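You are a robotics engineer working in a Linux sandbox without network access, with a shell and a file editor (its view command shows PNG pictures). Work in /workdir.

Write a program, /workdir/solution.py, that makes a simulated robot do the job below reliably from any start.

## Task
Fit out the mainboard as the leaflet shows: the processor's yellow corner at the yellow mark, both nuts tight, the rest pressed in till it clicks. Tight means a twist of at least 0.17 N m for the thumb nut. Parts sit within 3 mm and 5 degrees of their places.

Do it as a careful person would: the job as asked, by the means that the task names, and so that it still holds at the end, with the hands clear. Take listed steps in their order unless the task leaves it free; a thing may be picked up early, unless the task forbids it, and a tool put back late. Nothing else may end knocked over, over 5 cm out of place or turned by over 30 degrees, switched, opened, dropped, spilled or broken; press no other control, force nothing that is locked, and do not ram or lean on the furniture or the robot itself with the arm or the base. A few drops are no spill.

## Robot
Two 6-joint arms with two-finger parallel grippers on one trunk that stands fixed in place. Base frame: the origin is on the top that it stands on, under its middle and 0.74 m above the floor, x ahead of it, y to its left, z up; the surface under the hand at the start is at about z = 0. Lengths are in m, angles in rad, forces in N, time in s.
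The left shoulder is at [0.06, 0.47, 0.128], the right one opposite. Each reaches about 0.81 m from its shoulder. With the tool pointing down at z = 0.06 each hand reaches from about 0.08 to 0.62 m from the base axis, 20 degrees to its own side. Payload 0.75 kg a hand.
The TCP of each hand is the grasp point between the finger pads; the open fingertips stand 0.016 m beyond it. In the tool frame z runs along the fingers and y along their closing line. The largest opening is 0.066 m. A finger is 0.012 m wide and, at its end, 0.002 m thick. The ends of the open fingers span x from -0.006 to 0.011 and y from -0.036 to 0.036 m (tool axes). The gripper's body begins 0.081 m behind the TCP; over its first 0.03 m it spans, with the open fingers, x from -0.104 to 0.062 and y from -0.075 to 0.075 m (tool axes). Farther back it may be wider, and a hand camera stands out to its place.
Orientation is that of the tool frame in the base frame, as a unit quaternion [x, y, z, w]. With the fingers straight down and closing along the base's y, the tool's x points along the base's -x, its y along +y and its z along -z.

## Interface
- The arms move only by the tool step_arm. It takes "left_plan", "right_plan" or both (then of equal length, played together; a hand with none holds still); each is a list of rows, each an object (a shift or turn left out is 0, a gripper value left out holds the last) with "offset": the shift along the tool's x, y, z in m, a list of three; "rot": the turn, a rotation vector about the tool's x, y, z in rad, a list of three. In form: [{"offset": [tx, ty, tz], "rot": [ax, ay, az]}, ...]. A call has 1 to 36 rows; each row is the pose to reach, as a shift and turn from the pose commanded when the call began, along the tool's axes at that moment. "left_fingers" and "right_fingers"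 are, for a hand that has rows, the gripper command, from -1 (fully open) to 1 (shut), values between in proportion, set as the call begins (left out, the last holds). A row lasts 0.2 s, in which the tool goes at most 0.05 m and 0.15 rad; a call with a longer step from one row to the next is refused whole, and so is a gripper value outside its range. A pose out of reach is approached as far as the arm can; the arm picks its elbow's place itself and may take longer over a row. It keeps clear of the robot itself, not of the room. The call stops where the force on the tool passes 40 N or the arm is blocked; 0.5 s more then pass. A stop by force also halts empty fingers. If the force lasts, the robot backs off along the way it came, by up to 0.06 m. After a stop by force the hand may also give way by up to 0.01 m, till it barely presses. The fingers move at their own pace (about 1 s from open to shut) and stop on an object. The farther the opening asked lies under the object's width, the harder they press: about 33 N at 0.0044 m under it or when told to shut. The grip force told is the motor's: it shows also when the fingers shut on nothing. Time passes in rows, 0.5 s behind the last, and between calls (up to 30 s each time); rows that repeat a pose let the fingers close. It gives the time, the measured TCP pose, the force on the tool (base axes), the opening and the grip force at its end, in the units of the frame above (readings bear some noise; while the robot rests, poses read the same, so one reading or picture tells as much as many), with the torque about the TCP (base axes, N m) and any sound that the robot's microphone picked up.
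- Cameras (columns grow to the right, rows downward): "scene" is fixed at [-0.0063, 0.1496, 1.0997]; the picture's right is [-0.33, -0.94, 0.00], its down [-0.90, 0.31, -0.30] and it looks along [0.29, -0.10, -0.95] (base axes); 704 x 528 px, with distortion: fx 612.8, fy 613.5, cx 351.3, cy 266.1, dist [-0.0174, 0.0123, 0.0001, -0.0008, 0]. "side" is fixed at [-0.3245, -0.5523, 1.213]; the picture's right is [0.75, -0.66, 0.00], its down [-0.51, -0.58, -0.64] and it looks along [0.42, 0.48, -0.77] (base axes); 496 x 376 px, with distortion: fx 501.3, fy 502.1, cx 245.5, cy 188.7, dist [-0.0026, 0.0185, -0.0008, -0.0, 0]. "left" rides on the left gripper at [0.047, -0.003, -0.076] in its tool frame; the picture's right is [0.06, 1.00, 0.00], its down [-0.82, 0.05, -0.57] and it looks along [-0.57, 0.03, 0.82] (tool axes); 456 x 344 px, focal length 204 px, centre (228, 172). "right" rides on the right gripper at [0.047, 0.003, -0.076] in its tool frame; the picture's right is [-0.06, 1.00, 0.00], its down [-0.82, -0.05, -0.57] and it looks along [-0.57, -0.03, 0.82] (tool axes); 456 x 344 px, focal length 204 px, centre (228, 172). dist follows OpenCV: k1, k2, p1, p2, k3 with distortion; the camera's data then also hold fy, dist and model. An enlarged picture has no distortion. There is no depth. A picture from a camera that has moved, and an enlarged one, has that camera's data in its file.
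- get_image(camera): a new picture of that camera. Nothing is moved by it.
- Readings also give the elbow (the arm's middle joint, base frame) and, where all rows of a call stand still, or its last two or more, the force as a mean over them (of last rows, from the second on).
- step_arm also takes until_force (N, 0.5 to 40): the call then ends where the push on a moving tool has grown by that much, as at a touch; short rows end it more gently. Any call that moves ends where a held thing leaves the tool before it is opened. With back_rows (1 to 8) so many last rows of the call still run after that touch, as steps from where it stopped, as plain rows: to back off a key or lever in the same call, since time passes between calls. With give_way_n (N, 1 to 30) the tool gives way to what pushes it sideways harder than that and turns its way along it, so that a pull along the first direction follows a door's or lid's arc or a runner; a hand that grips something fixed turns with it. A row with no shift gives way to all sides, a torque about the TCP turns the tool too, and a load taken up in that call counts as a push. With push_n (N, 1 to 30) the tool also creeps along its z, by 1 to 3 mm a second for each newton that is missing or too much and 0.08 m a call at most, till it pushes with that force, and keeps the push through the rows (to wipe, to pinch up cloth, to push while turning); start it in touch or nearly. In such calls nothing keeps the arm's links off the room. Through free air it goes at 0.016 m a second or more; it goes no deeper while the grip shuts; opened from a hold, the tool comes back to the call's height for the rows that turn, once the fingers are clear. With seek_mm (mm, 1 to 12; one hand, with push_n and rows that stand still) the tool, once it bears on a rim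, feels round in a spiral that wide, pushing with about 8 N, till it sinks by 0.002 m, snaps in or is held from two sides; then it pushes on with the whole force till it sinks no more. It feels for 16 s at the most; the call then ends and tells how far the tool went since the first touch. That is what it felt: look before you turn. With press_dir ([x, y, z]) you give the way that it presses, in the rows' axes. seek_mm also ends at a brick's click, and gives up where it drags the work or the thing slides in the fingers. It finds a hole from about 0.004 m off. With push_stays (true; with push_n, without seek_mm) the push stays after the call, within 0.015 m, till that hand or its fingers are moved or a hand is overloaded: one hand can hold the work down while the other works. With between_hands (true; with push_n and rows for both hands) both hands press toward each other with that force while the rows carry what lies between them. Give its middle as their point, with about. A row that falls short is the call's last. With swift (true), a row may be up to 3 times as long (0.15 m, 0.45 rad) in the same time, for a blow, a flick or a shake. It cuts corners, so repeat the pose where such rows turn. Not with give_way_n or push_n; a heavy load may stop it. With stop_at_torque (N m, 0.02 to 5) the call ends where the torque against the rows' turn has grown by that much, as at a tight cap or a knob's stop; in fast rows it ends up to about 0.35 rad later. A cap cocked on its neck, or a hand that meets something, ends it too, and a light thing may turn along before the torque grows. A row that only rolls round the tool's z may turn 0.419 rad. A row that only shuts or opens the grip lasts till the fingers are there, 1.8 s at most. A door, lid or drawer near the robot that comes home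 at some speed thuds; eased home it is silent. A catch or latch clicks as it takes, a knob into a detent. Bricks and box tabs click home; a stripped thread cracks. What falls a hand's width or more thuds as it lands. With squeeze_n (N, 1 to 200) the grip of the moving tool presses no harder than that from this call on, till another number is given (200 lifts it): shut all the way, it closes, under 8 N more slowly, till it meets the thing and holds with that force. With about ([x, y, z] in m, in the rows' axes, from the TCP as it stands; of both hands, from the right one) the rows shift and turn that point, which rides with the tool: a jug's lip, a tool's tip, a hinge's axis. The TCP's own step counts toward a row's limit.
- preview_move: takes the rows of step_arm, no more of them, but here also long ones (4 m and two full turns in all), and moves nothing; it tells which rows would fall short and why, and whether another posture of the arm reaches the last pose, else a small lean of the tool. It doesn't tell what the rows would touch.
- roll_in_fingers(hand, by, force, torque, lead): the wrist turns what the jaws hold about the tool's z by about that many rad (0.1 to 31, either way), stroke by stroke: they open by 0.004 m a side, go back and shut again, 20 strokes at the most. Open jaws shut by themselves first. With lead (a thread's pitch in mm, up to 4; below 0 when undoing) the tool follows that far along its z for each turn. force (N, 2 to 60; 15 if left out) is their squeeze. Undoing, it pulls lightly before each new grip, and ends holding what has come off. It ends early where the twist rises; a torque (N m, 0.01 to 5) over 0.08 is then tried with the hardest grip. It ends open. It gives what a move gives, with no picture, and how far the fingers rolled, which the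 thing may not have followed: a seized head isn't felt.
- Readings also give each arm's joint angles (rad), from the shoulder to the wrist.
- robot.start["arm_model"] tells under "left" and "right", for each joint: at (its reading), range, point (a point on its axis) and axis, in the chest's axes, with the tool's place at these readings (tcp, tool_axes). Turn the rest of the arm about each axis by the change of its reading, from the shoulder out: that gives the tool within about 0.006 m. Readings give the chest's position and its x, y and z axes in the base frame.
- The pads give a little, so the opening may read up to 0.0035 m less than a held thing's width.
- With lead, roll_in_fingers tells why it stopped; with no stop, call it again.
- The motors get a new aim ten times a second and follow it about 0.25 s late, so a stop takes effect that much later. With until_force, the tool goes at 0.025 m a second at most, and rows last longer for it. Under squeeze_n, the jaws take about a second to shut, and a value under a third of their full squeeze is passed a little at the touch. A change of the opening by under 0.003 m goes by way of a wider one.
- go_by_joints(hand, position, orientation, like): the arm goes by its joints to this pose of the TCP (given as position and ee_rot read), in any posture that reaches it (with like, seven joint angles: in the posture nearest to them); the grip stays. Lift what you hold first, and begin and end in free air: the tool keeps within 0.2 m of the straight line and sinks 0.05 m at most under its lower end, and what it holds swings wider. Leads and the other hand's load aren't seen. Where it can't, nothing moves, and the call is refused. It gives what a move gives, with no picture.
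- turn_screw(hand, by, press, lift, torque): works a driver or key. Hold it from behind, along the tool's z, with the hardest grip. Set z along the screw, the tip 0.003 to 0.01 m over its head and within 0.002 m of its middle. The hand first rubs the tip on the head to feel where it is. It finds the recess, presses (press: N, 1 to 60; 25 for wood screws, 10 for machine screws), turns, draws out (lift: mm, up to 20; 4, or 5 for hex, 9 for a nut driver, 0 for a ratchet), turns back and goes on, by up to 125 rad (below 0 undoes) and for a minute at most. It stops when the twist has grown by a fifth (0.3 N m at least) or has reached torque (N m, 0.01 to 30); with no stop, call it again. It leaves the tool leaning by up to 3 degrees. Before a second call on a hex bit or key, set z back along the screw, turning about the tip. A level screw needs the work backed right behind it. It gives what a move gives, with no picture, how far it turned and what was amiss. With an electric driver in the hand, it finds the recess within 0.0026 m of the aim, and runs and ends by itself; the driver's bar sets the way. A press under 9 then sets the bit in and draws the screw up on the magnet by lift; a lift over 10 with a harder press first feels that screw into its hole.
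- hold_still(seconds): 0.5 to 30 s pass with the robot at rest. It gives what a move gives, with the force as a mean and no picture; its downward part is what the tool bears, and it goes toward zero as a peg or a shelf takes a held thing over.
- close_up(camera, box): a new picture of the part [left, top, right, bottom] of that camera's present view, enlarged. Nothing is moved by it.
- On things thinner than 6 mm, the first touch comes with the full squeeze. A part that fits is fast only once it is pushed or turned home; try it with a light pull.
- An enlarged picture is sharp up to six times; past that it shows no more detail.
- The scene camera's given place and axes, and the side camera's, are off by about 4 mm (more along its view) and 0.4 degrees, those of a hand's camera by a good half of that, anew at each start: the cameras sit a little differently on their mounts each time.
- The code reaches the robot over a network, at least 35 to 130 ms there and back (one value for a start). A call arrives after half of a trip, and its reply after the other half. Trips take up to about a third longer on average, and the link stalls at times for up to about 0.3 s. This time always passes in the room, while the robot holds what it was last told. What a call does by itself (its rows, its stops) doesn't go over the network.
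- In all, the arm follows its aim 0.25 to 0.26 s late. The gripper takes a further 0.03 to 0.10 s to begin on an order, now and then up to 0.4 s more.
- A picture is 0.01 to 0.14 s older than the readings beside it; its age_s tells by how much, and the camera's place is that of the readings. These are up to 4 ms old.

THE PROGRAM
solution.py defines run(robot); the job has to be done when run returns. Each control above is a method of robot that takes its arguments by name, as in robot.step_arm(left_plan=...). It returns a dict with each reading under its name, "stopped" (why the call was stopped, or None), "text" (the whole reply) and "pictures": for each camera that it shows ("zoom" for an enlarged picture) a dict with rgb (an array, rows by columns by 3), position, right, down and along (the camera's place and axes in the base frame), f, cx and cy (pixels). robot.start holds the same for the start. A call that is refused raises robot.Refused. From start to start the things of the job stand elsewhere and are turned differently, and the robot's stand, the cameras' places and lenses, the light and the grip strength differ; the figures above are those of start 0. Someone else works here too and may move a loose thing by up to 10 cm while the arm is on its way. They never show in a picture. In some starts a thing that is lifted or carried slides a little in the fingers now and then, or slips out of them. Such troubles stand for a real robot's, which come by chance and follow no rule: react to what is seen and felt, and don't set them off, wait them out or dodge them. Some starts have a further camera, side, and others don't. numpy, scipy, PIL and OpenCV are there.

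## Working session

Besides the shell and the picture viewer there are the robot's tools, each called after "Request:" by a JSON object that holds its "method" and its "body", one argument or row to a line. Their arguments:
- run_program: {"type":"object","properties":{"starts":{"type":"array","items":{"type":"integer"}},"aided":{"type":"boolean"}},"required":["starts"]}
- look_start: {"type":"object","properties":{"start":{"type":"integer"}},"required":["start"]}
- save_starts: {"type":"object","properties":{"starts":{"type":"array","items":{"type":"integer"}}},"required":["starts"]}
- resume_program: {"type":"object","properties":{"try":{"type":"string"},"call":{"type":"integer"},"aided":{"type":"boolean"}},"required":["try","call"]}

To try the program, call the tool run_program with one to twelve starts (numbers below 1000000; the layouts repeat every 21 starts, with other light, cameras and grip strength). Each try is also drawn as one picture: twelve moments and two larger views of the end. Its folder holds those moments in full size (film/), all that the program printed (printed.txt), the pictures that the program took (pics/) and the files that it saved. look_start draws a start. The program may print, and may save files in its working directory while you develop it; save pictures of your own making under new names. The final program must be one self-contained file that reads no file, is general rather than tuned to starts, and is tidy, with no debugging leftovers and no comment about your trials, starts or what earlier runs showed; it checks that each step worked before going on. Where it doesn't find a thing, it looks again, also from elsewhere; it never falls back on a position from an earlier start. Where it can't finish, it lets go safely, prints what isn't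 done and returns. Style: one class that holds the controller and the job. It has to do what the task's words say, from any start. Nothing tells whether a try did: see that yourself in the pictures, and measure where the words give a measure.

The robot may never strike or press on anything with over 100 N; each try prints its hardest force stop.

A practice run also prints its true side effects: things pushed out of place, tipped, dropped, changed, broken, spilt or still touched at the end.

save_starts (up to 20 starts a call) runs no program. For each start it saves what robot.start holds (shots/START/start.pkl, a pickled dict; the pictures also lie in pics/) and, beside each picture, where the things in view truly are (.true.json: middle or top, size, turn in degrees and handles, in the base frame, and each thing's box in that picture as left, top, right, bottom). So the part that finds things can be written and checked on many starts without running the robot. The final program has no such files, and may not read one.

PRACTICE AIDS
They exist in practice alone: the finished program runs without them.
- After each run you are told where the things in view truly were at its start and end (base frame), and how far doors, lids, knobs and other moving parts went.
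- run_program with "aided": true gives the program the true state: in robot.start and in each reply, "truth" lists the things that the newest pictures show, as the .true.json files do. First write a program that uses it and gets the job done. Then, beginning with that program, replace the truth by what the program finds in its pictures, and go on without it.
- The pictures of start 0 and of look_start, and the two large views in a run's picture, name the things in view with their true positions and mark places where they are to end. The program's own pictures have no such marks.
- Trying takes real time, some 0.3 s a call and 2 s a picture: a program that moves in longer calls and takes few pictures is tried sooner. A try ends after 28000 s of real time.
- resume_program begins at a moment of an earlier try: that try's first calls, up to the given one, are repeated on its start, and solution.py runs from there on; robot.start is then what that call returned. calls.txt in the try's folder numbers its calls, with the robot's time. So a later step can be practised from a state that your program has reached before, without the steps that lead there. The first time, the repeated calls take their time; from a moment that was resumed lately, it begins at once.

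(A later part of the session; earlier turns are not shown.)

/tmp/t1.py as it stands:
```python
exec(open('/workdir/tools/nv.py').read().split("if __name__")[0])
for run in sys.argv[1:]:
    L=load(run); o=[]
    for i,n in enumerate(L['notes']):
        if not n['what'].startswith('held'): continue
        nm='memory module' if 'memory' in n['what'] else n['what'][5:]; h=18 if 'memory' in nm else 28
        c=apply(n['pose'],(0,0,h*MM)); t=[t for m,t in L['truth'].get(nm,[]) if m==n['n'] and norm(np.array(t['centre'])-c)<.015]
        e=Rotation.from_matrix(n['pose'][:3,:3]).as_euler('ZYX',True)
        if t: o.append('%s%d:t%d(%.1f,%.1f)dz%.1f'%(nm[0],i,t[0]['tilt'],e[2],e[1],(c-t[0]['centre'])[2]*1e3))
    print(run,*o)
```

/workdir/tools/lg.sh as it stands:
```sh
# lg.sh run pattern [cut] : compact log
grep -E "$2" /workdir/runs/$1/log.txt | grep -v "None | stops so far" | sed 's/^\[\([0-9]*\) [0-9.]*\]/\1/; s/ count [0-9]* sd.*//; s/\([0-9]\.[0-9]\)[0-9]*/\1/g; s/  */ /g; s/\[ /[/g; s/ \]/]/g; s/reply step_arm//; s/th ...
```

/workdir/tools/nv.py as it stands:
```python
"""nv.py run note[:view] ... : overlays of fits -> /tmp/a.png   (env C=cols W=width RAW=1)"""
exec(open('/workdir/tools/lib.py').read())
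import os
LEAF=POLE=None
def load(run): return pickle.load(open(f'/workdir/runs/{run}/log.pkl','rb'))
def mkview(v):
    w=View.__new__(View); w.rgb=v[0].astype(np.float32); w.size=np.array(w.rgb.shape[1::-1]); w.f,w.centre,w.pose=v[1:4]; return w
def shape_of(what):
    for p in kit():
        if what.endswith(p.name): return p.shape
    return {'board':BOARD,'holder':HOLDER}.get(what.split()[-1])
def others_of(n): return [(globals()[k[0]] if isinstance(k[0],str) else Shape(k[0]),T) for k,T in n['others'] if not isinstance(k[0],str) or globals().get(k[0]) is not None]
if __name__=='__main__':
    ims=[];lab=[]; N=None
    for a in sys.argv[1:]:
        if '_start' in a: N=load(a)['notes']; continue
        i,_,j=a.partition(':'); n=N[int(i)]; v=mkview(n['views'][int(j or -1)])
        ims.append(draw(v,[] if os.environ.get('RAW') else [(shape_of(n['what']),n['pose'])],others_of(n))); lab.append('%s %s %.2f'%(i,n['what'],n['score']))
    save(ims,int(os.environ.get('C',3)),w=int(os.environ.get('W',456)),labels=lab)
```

Request:
{"method": "run_program", "body": {
  "starts": [4,12,16,17],
  "aided": true
}}

```text
start 4: the program ran to its end; ended at 302 s after 227 calls; force stops 0; side effects: none; picture: runs/027_start4/film.png
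truly, at the start (base frame, m): mainboard test rig middle [0.269, 0.185, 0.026], turned -89.0 degrees; processor middle [0.285, 0.343, 0.017], turned -80.0 degrees; processor cooler middle [0.297, 0.481, 0.021], turned -97.0 degrees; thumb nut middle [0.473, 0.323, 0.008], turned -121.0 degrees; thumb nut middle [0.434, 0.432, 0.008], turned 133.0 degrees; cooler fan middle [0.525, 0.468, 0.008], turned 151.0 degrees; memory module middle [0.388, 0.02, 0.028], turned -96.0 degrees; memory module middle [0.384, -0.02, 0.028], turned -96.0 degrees; network card middle [0.296, 0.0, 0.038], turned -96.0 degrees; sound card middle [0.393, -0.106, 0.006], turned -180.0 degrees; chip heat sink middle [0.419, 0.348, 0.008], turned 28.0 degrees; boot stick middle [0.38, -0.055, 0.029], turned -96.0 degrees; beeper middle [0.072, 0.245, 0.007], turned 167.0 degrees; card holder middle [0.355, -0.007, 0.008], turned -96.0 degrees; ball top middle [0.334, -0.145, 0.016], turned -96.0 degrees; small orange button middle [0.395, -0.185, 0.015], turned -90.0 degrees
truly, at the end (base frame, m): mainboard test rig middle [0.269, 0.185, 0.026], turned -89.0 degrees; processor middle [0.285, 0.343, 0.017], turned -80.0 degrees; processor cooler middle [0.297, 0.481, 0.021], turned -97.0 degrees; thumb nut middle [0.473, 0.323, 0.008], turned -121.0 degrees; thumb nut middle [0.434, 0.432, 0.008], turned 133.0 degrees; cooler fan middle [0.525, 0.468, 0.008], turned 151.0 degrees; memory module middle [0.289, 0.111, 0.039], turned -89.0 degrees; memory module middle [0.289, 0.141, 0.039], turned -89.0 degrees; network card middle [0.221, 0.22, 0.05], turned -89.0 degrees; sound card middle [0.393, -0.106, 0.006], turned -180.0 degrees; chip heat sink middle [0.419, 0.348, 0.008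], turned 28.0 degrees; boot stick middle [0.38, -0.055, 0.029], turned -96.0 degrees; beeper middle [0.072, 0.245, 0.007], turned 167.0 degrees; processor rest middle [0.285, 0.343, 0.007], turned -80.0 degrees; card holder middle [0.355, -0.007, 0.008], turned -96.0 degrees; arcade stick case middle [0.33, -0.44, 0.026], turned -90.0 degrees

start 12: the program ran to its end; ended at 237 s after 176 calls; force stops 0; side effects: none; picture: runs/027_start12/film.png
truly, at the start (base frame, m): mainboard test rig middle [0.347, 0.144, 0.026], turned 2.0 degrees; processor middle [0.186, 0.354, 0.017], turned -63.0 degrees; processor cooler middle [0.298, 0.417, 0.021], turned -86.0 degrees; thumb nut middle [0.36, 0.319, 0.008], turned 170.0 degrees; thumb nut middle [0.458, 0.347, 0.008], turned 109.0 degrees; cooler fan middle [0.45, 0.473, 0.008], turned -121.0 degrees; memory module middle [0.378, -0.014, 0.028], turned -88.0 degrees; memory module middle [0.379, -0.053, 0.028], turned -88.0 degrees; network card middle [0.197, 0.183, 0.006], turned -90.0 degrees; sound card middle [0.249, -0.047, 0.038], turned -88.0 degrees; chip heat sink middle [0.269, 0.497, 0.008], turned 0.0 degrees; boot stick middle [0.38, -0.089, 0.029], turned -88.0 degrees; beeper middle [0.243, 0.33, 0.007], turned -40.0 degrees; arcade stick case middle [0.33, -0.44, 0.026], turned -90.0 degrees; leaflet middle [0.629, -0.44, 0.133], turned -90.0 degrees; shaft sleeve middle [0.395, -0.25, 0.016], turned -90.0 degrees
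truly, at the end (base frame, m): mainboard test rig middle [0.347, 0.144, 0.026], turned 2.0 degrees; processor middle [0.186, 0.354, 0.017], turned -63.0 degrees; processor cooler middle [0.298, 0.417, 0.021], turned -86.0 degrees; thumb nut middle [0.36, 0.319, 0.008], turned 170.0 degrees; thumb nut middle [0.458, 0.347, 0.008], turned 109.0 degrees; cooler fan middle [0.45, 0.473, 0.008], turned -121.0 degrees; memory module middle [0.421, 0.165, 0.039], turned 2.0 degrees; memory module middle [0.391, 0.163, 0.039], turned 2.0 degrees; network card middle [0.197, 0.183, 0.006], turned -90.0 degrees; sound card middle [0.312, 0.067, 0.049], turned 2.0 degrees; chip heat sink middle [0.269, 0.497, 0.008], turned 0.0 degrees; boot stick middle [0.38, -0.09, 0.029], turned -88.0 degrees; beeper middle [0.243, 0.33, 0.007], turned -40.0 degrees; card holder middle [0.349, -0.045, 0.008], turned -88.0 degrees; ball top middle [0.33, -0.175, 0.016], turned -90.0 degrees; small orange button middle [0.395, -0.185, 0.015], turned -90.0 degrees

start 16: the program ran to its end; ended at 223 s after 181 calls; force stops 0; side effects: rig memory0 is still touched; picture: runs/027_start16/film.png
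truly, at the start (base frame, m): mainboard test rig middle [0.264, 0.17, 0.026], turned 173.0 degrees; processor middle [0.254, 0.336, 0.017], turned -89.0 degrees; processor cooler middle [0.439, 0.1, 0.021], turned -12.0 degrees; thumb nut middle [0.327, 0.378, 0.008], turned -54.0 degrees; thumb nut middle [0.421, 0.453, 0.008], turned 97.0 degrees; cooler fan middle [0.248, 0.458, 0.008], turned 164.0 degrees; memory module middle [0.376, -0.044, 0.028], turned -96.0 degrees; memory module middle [0.373, -0.083, 0.028], turned -96.0 degrees; network card middle [0.284, -0.064, 0.038], turned -96.0 degrees; sound card middle [0.188, -0.043, 0.006], turned -130.0 degrees; chip heat sink middle [0.441, 0.277, 0.008], turned 22.0 degrees; boot stick middle [0.369, -0.119, 0.029], turned -96.0 degrees; beeper middle [0.363, 0.506, 0.007], turned -97.0 degrees; arcade stick case middle [0.33, -0.44, 0.026], turned -90.0 degrees; leaflet middle [0.629, -0.44, 0.133], turned -90.0 degrees; shaft sleeve middle [0.395, -0.25, 0.016], turned -90.0 degrees
truly, at the end (base frame, m): mainboard test rig middle [0.264, 0.17, 0.026], turned 173.0 degrees; processor middle [0.254, 0.336, 0.017], turned -89.0 degrees; processor cooler middle [0.439, 0.1, 0.021], turned -12.0 degrees; thumb nut middle [0.327, 0.378, 0.008], turned -54.0 degrees; thumb nut middle [0.421, 0.453, 0.008], turned 97.0 degrees; cooler fan middle [0.248, 0.458, 0.008], turned 164.0 degrees; memory module middle [0.189, 0.164, 0.073], turned 173.0 degrees; memory module middle [0.201, 0.163, 0.03], turned 173.0 degrees; network card middle [0.284, -0.064, 0.038], turned -96.0 degrees; sound card middle [0.188, -0.043, 0.006], turned -130.0 degrees; chip heat sink middle [0.441, 0.277, 0.008], turned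 22.0 degrees; boot stick middle [0.369, -0.119, 0.029], turned -96.0 degrees; beeper middle [0.363, 0.506, 0.007], turned -97.0 degrees; processor rest middle [0.254, 0.336, 0.007], turned -89.0 degrees; card holder middle [0.344, -0.07, 0.008], turned -96.0 degrees; arcade stick case middle [0.33, -0.44, 0.026], turned -90.0 degrees

start 17: the program ran to its end; ended at 276 s after 206 calls; force stops 0; side effects: none; picture: runs/027_start17/film.png
truly, at the start (base frame, m): mainboard test rig middle [0.25, 0.235, 0.026], turned -172.0 degrees; processor middle [0.268, 0.427, 0.017], turned -82.0 degrees; processor cooler middle [0.447, 0.264, 0.021], turned -30.0 degrees; thumb nut middle [0.486, 0.389, 0.008], turned -80.0 degrees; thumb nut middle [0.379, 0.537, 0.008], turned 63.0 degrees; cooler fan middle [0.253, 0.502, 0.008], turned -72.0 degrees; memory module middle [0.407, 0.012, 0.028], turned -93.0 degrees; memory module middle [0.405, -0.028, 0.028], turned -93.0 degrees; network card middle [0.168, 0.008, 0.006], turned 47.0 degrees; sound card middle [0.276, -0.009, 0.038], turned -93.0 degrees; chip heat sink middle [0.42, 0.483, 0.008], turned 93.0 degrees; boot stick middle [0.403, -0.064, 0.029], turned -93.0 degrees; beeper middle [0.489, 0.433, 0.007], turned 125.0 degrees; arcade stick case middle [0.33, -0.39, 0.026], turned -90.0 degrees; leaflet middle [0.629, -0.39, 0.133], turned -90.0 degrees; processor rest middle [0.268, 0.427, 0.007], turned -82.0 degrees
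truly, at the end (base frame, m): mainboard test rig middle [0.25, 0.235, 0.026], turned -172.0 degrees; processor middle [0.268, 0.427, 0.017], turned -82.0 degrees; processor cooler middle [0.447, 0.264, 0.021], turned -30.0 degrees; thumb nut middle [0.486, 0.389, 0.008], turned -80.0 degrees; thumb nut middle [0.379, 0.537, 0.008], turned 63.0 degrees; cooler fan middle [0.253, 0.502, 0.008], turned -72.0 degrees; memory module middle [0.178, 0.206, 0.039], turned -172.0 degrees; memory module middle [0.208, 0.21, 0.039], turned -172.0 degrees; network card middle [0.168, 0.008, 0.006], turned 47.0 degrees; sound card middle [0.276, 0.315, 0.049], turned -172.0 degrees; chip heat sink middle [0.42, 0.483, 0.008], turned 93.0 degrees; boot stick middle [0.403, -0.063, 0.029], turned -93.0 degrees; beeper middle [0.489, 0.433, 0.007], turned 125.0 degrees; processor rest middle [0.268, 0.427, 0.007], turned -82.0 degrees; leaflet middle [0.629, 0.22, 0.133], turned -90.0 degrees; card holder middle [0.375, -0.016, 0.008], turned -93.0 degrees
```

```bash
cd /workdir && for r in 4 12 16 17; do echo "-- $r"; bash tools/lg.sh 027_start$r "====|touch|bear|thumbs|snap|FAIL|stop|TROU|RETRY|SEATED" 100 | sed 's/\[\([^ ]* [^ ]* [^ ]*\) [^ ]* [^ ]* [^ ]*\] \[/[\1] [/; s/memory module/ram/' | head -48; done;  python3 /tmp/t1.py 027_start{4,12,16,17}
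```

```text
-- 4
19 ===== first ram tilt 12.0 [0. 0. 20.]
40 touch [0.4 0.4 6.3] [-0.8 1.7 5.6]
43 bear 5.0 [0.3 1.3 5.5] [-1.5 3.6 5.9] [(44, 1)]
46 bear 11.2 [0.3 1.1 5.0] [-0.8 1.7 12.8] [(44, 1)]
49 bear 17.5 [0.3 0.4 3.7] [0.6 2.9 18.9] [(43, 1)]
52 bear 23.7 [0.1 0.2 3.0] [-1.1 2.7 25.3] [(42, 2)]
55 bear 30.0 [0.2 -0.1 1.2] [2. -1.4 32.4] [(41, 2)]
62 SEATED first ram [-0.0 0.5 2.6 1.7 0.2 -0.0] ([0.2, 0.1, 0.0], -89.0, 2)
69 thumbs 8.0 [1.2 -2.0 4.4] [-3.3 4.3 11.1] [(41, 3)]
72 thumbs 15.3 [1.3 -2.6 4.3] [-4.7 4.2 18.6] [(41, 4)]
75 thumbs 22.6 [1.4 -3.2 4.2] [-4.2 2.9 25.6] [(41, 5)]
76  None | heard: snap
78 thumbs 30.0 [2.0 -0.2 0.9] [-0.3 -0.7 30.3] [(39, 0)]
82 SEATED first ram [0.1 0.5 -0.3 0.1 -0.2 0.0] ([0.2, 0.1, 0.0], -89.0, 0)
82 ===== second ram tilt 0.0 [0. 0. 20.]
100 touch [-0.1 0.1 6.6] [0.9 1.3 4.6]
103 bear 5.0 [-0.5 1.2 5.6] [0.4 0.2 2.4] [(44, 1)]
106 bear 11.2 [-0.5 0.9 5.1] [-1.5 1.8 13.] [(44, 1)]
109 bear 17.5 [-0.6 0.5 4.2] [2.4 -2.3 16.4] [(43, 2)]
112 bear 23.7 [-0.4 0.5 3.5] [-2.6 4. 24.2] [(42, 2)]
115 bear 30.0 [-0.4 0.0 1.2] [2.7 -4.2 31.7] [(41, 2)]
122 SEATED second ram [-0.0 0.4 2.8 1.4 0.1 -0.0] ([0.2, 0.1, 0.0], -89.0, 2)
131 thumbs 8.0 [0.4 -2.7 3.7] [-3.9 4.6 10.7] [(41, 4)]
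134 thumbs 15.3 [0.3 -2.3 3.6] [0.5 -2.4 14.9] [(41, 3)]
137 thumbs 22.6 [0.4 -2.5 3.4] [-1.9 0.2 25.0] [(41, 3)]
138  None | heard: snap
140 thumbs 30.0 [1.0 -1.4 0.5] [-2.2 1.6 30.6] [(39, 1)]
144 SEATED second ram [0.3 0.6 -0.7 -0.1 -0.1 -0.0] ([0.2, 0.1, 0.0], -89.0, 0)
144 ===== network card tilt 0.0 [0. 0. 27.]
164 touch [0.8 -0.2 5.1] [-0.3 -0.9 6.]
167 bear 5.0 [0.8 0.0 4.6] [-2.5 3.6 15.3] [(54, 0)]
170 bear 12.0 [0.5 0.0 4.3] [-0.6 4.1 16.2] [(54, 0)]
173 bear 19.0 [0.2 0.1 3.9] [-0.1 1.4 20.1] [(53, 0)]
176 RETRY [(53, 0)]
191 touch [0.6 0.4 6.0] [-0.5 0.2 7.3]
194 bear 5.0 [0.5 0.4 5.2] [0.1 0.9 7.2] [(54, 1)]
197 bear 12.0 [0.4 0.4 4.9] [-0.2 1.3 16.9] [(54, 1)]
200 bear 19.0 [0.0 0.5 4.2] [-0.2 1.9 22.4] [(53, 1)]
203 bear 26.0 [-0.5 0.4 3.8] [0.2 1.3 26.] [(52, 2)]
206 bear 33.0 [-1.2 0.3 1.9] [0.5 0.2 32.5] [(51, 3)]
213 SEATED network card [-0.5 0.7 3.0 0.2 -1.6 0.2] ([0.2, 0.2, 0.0], -89.0, 3)
223 thumbs 8.0 [3.3 -3.4 2.4] [-2.2 3.7 9.2] [(50, 4)]
227 SEATED network card [0.3 0.3 0.6 -2.9 -0.3 0.0] ([0.2, 0.2, 0.0], -89.0, 3)
-- 12
19 ===== first ram tilt 29.9 [0. 0. 20.]
42 touch [0.5 -0.9 7.5] [0.1 0.3 1.4]
45 touch [0.2 -0.1 7.1] [0.8 -1.2 2.8]
48 bear 5.0 [-0.0 0.0 5.0] [0.9 -0.8 6.2] [(44, 1)]
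51 bear 11.2 [0.0 -0.2 4.6] [3.3 -1.4 10.6] [(44, 1)]
54 bear 17.5 [0.3 -0.6 2.6] [-3.5 6.4 19.9] [(42, 1)]
57 bear 23.7 [-0.2 -1.6 -1.3] [-2. 3.2 23.7] [(41, 2)]
58  None | heard: snap
60 bear 30.0 [-0.5 -2.3 -13.1] [0.5 2.9 23.4] [(39, 1)]
67 SEATED first ram [0.1 -0.0 -0.5 0.0 0.0 -0.0] ([0.3, 0.1, 0.0], 2.0, 1)
67 ===== second ram tilt 12.0 [0. 0. 20.]
88 touch [-0.3 -1.0 7.1] [-0.2 -1.9 4.9]
91 touch [-0.4 -0.5 7.3] [-2.9 2.1 3.5]
94 bear 5.0 [-0.3 0.0 6.0] [-2.6 3.1 5.2] [(44, 0)]
97 bear 11.2 [-0.4 0.0 5.2] [2.4 -1.2 11.7] [(44, 0)]
100 bear 17.5 [-0.6 0.2 4.4] [2.8 -1.8 18.5] [(43, 0)]
103 bear 23.7 [-0.5 -0.2 2.1] [-5.5 6.8 22.1] [(41, 2)]
106 bear 30.0 [-0.4 -0.6 -1.7] [2.9 -1.6 23.] [(41, 2)]
113 SEATED second ram [0.2 0.1 1.3 1.4 -0.0 -0.1] ([0.4, 0.1, 0.0], 2.0, 2)
123 thumbs 8.0 [-0.7 -0.6 3.3] [-3.0 2.2 10.1] [(41, 2)]
126 thumbs 15.3 [-0.3 0.1 1.8] [-0.2 1.1 18.4] [(40, 1)]
127  None | heard: snap
129 thumbs 22.6 [-0.6 0.3 1.0] [-1.9 3.2 24.8] [(39, 0)]
133 SEATED second ram [0.2 0.3 -0.1 0.6 -0.3 0.0] ([0.4, 0.1, 0.0], 2.0, 0)
133 ===== sound card tilt 0.0 [0. 0. 27.]
154 touch [1.0 0.0 7.0] [1.6 -0.4 5.]
157 touch [-0.0 0.7 7.4] [-1.5 3.3 3.6]
160 bear 5.0 [-1.0 0.6 6.5] [1. -4.2 5.2] [(55, 1)]
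163 bear 12.0 [-0.9 0.8 5.8] [3. -3.4 12.2] [(54, 1)]
166 bear 19.0 [-0.5 0.8 4.4] [1.2 -0.9 16.2] [(52, 1)]
167  None | heard: snap
169 bear 26.0 [-1.1 0.8 1.0] [3. -3.5 21.7] [(49, 1)]
176 SEATED sound card [-0.7 -0.1 0.0 -0.8 -0.0 -0.2] ([0.3, 0.0, 0.0], 2.0, 1)
-- 16
20 ===== first ram tilt 29.9 [0. 0. 20.]
43 touch [0.6 -0.6 5.9] [0.8 -0.7 2.9]
46 bear 5.0 [0.8 -3.1 3.2] [0.6 -1.5 3.6] [(44, 1)]
49 bear 11.2 [1.1 -3.2 2.8] [1.5 -2.6 11.2] [(43, 2)]
52 bear 17.5 [1.0 -3.4 2.5] [-1.7 1.1 21.4] [(43, 2)]
55 RETRY [(44, 2)]
68 touch [0.1 0.7 4.0] [0.5 -1. 2.2]
71 bear 5.0 [0.6 -0.7 2.0] [0.1 1.1 3.7] [(43, 2)]
74 bear 11.2 [0.5 -0.2 1.9] [0.7 -2.2 13.2] [(43, 2)]
77 bear 17.5 [0.5 -0.0 1.7] [0.1 3.9 24.8] [(43, 2)]
80 bear 23.7 [0.7 0.0 1.7] [0. -1. 28.4] [(43, 2)]
83 bear 30.0 [0.8 -0.0 0.9] [-0.9 -0.4 29.2] [(43, 2)]
90 SEATED first ram [0.6 0.4 0.1 -0.4 0.5 0.0] ([0.2, 0.1, 0.0], 173.0, 28)
99 thumbs 8.0 [0.2 1.3 -5.4] [0.7 -0.6 2.2] [(30, 84)]
102 thumbs 15.3 [-1.9 5.4 -13.2] [0.5 -0.5 2.1] [(30, 84)]
106 SEATED first ram [0.5 -0.0 -0.2] []
106 ===== second ram tilt 17.9 [0. 0. 20.]
129 touch [-1.5 3.8 10.7] [-4.4 8.4 31.1]
130 touch [-1.5 4.4 10.5] [-4.1 3.6 27.]
131 touch [-1.6 4.7 10.4] [-1.4 -0.9 27.6]
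132 touch [-1.6 4.7 10.5] [1.2 -7.6 18.9]
133 touch [-1.3 3.4 10.7] [0. -8.5 16.8]
135 RETRY [(52, 1), (30, 89)]
151 touch [-1.3 2.4 11.6] [-1.7 6.1 26.7]
152 touch [-1.5 3.0 11.8] [-0.7 3.9 23.1]
153 touch [-1.9 3.3 11.7] [0.1 0.7 22.]
154 touch [-1.8 3.5 11.7] [-0.9 -1.6 18.5]
155 touch [-1.9 3.3 11.7] [1.3 -3.9 17.6]
157 RETRY [(52, 1), (30, 89)]
173 touch [-2.9 4.6 12.3] [-3.7 5.9 25.6]
174 touch [-3.2 5.1 12.2] [-0.5 0.3 21.9]
175 touch [-3.3 5.0 12.3] [1.4 -5.4 19.2]
176 touch [-2.2 3.2 12.5] [3.7 -7.7 10.1]
177 touch [-2.0 2.5 12.2] [2.6 -7.9 16.8]
179 RETRY [(52, 2), (30, 89)]
181 FAILED
-- 17
20 ===== first ram tilt 17.9 [0. 0. 20.]
38 touch [0.0 0.8 5.4] [-1.9 0.4 6.4]
41 bear 5.0 [0.0 1.0 4.6] [-0.9 1.9 12.4] [(44, 0)]
44 bear 11.2 [0.1 0.8 3.9] [-1.4 1.9 13.9] [(43, 1)]
47 bear 17.5 [0.4 0.4 3.2] [0.6 -2.5 21.7] [(42, 1)]
50 bear 23.7 [0.5 -0.3 1.9] [3.1 -5.6 22.4] [(41, 2)]
53 bear 30.0 [0.5 -0.2 1.4] [2.8 -6.5 23.4] [(41, 2)]
60 SEATED first ram [0.0 -0.6 3.2 1.2 0.1 -0.0] ([0.2, 0.2, 0.0], -172.0, 2)
69 thumbs 8.0 [0.3 -0.7 3.4] [-1.6 3.6 13.4] [(41, 2)]
72 thumbs 15.3 [0.5 -0.6 2.5] [-1.2 2.9 19.4] [(41, 1)]
73  None | heard: snap
75 thumbs 22.6 [0.0 -1.8 0.3] [0.1 -0.8 21.5] [(39, 1)]
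79 SEATED first ram [-0.3 0.4 0.0 -0.0 0.6 -0.0] ([0.2, 0.2, 0.0], -172.0, 1)
79 ===== second ram tilt 6.0 [0. 0. 20.]
98 touch [0.2 1.0 5.0] [-0.3 2.9 10.6]
101 touch [0.1 0.6 5.2] [-0.7 1.3 8.3]
104 bear 5.0 [0.0 1.2 4.6] [1.1 -0.8 10.1] [(44, 0)]
107 bear 11.2 [0.0 0.8 3.7] [-2.9 3.2 17.1] [(43, 1)]
110 bear 17.5 [0.2 0.5 2.9] [0.8 -0.9 22.4] [(42, 1)]
113 bear 23.7 [0.3 0.4 1.5] [0.7 -1.9 24.6] [(41, 2)]
116 bear 30.0 [0.7 0.4 0.1] [2. -3. 29.8] [(41, 2)]
123 SEATED second ram [0.0 0.7 2.5 1.6 -0.0 -0.1] ([0.1, 0.2, 0.0], -172.0, 2)
131 thumbs 8.0 [-0. -1.0 3.6] [-1.5 5.7 11.8] [(41, 2)]
134 thumbs 15.3 [-0.4 -1.0 3.5] [-1.5 4.0 16.7] [(41, 2)]
137 thumbs 22.6 [-0.5 -1.2 3.3] [-0.9 3.0 25.5] [(41, 2)]
139 reply hold_still None | heard: snap
140 thumbs 30.0 [-0.2 -1.2 3.1] [-1.7 4.4 31.6] [(39, 0)]
144 SEATED second ram [-0.0 0.1 -0.3 -0.0 0.0 -0.0] ([0.1, 0.2, 0.0], -172.0, 1)
144 ===== sound card tilt 0.0 [0. 0. 27.]
165 touch [-0.5 -0.3 3.9] [-0.8 0.5 6.4]
168 bear 5.0 [-0.4 -0.5 2.8] [-0.5 0.3 9.] [(53, 2)]
171 bear 12.0 [-0.4 -0.2 1.9] [0.7 -0.8 15.4] [(53, 2)]
174 bear 19.0 [-0.3 -0.1 1.6] [-4.9 1.8 26.] [(53, 2)]
177 bear 26.0 [0.1 -0.0 0.9] [-1.6 0. 27.9] [(51, 3)]
180 bear 33.0 [0.6 -0.0 -0.0] [3.1 -2.8 36.] [(51, 3)]
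187 SEATED sound card [-0.4 -0.7 1.5 -0.8 1.7 -0.0] ([0.2, 0.3, 0.0], -172.0, 3)
196 thumbs 8.0 [0.8 -3.2 3.5] [-3.9 1.9 11.4] [(51, 5)]
199 thumbs 16.3 [0.9 -3.2 3.4] [-3.7 0.3 18.6] [(51, 3)]
200  None | heard: snap
202 thumbs 24.6 [1.7 0.0 0.2] [3.7 -1.2 21.5] [(49, 1)]
206 SEATED sound card [-0.4 -0.4 0.2 -0.2 0.2 -0.1] ([0.2, 0.3, 0.0], -172.0, 1)
027_start4 m8:t2(0.6,-1.7)dz0.7 m10:t1(-0.8,0.1)dz0.4 m19:t1(0.6,0.5)dz0.1 m21:t1(-0.4,0.3)dz0.1 n30:t2(0.3,-2.0)dz-0.2 n32:t0(0.5,-0.1)dz-0.8 n34:t0(0.7,0.1)dz0.0 n36:t1(-0.0,-0.9)dz-0.1
027_start12 m8:t1(-0.9,-1.0)dz-0.1 m10:t1(0.4,0.5)dz-0.8 m16:t1(-0.5,-0.8)dz0.7 m18:t1(0.8,0.1)dz-0.6 s27:t3(-0.0,3.0)dz1.7 s29:t0(0.1,0.1)dz1.1
027_start16 m8:t2(0.4,1.2)dz-1.1 m10:t1(-0.1,-0.3)dz-0.9 m12:t2(-0.1,0.1)dz-3.2 m14:t2(-0.3,0.2)dz-1.8 m23:t2(1.0,1.4)dz-0.2 m25:t1(0.4,0.1)dz-0.5 m27:t3(-1.6,-0.6)dz-1.1 m29:t0(0.2,-0.1)dz-0.5 m31:t2(-2.5,-0.4)dz0.1 m33:t0(0.3,-0.2)dz-0.5
027_start17 m8:t1(0.8,0.6)dz-0.4 m10:t0(-0.1,0.0)dz-0.8 m19:t2(1.5,0.7)dz0.6 m21:t0(0.1,0.1)dz-0.1 s30:t2(1.3,-1.0)dz-2.9 s32:t2(-0.2,-0.4)dz-1.6
```

```bash
cd /workdir; ls; wc -l src/*
```

```text
pics
runs
shots
solution.py
src
start0
tools
  185 src/a_geometry.py
   85 src/b_models.py
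  207 src/c_vision.py
  123 src/d_arm.py
   75 src/e_parts.py
  140 src/f_motion.py
   86 src/g_seeing.py
  137 src/h_handling.py
   88 src/x_dev.py
 1126 total
```

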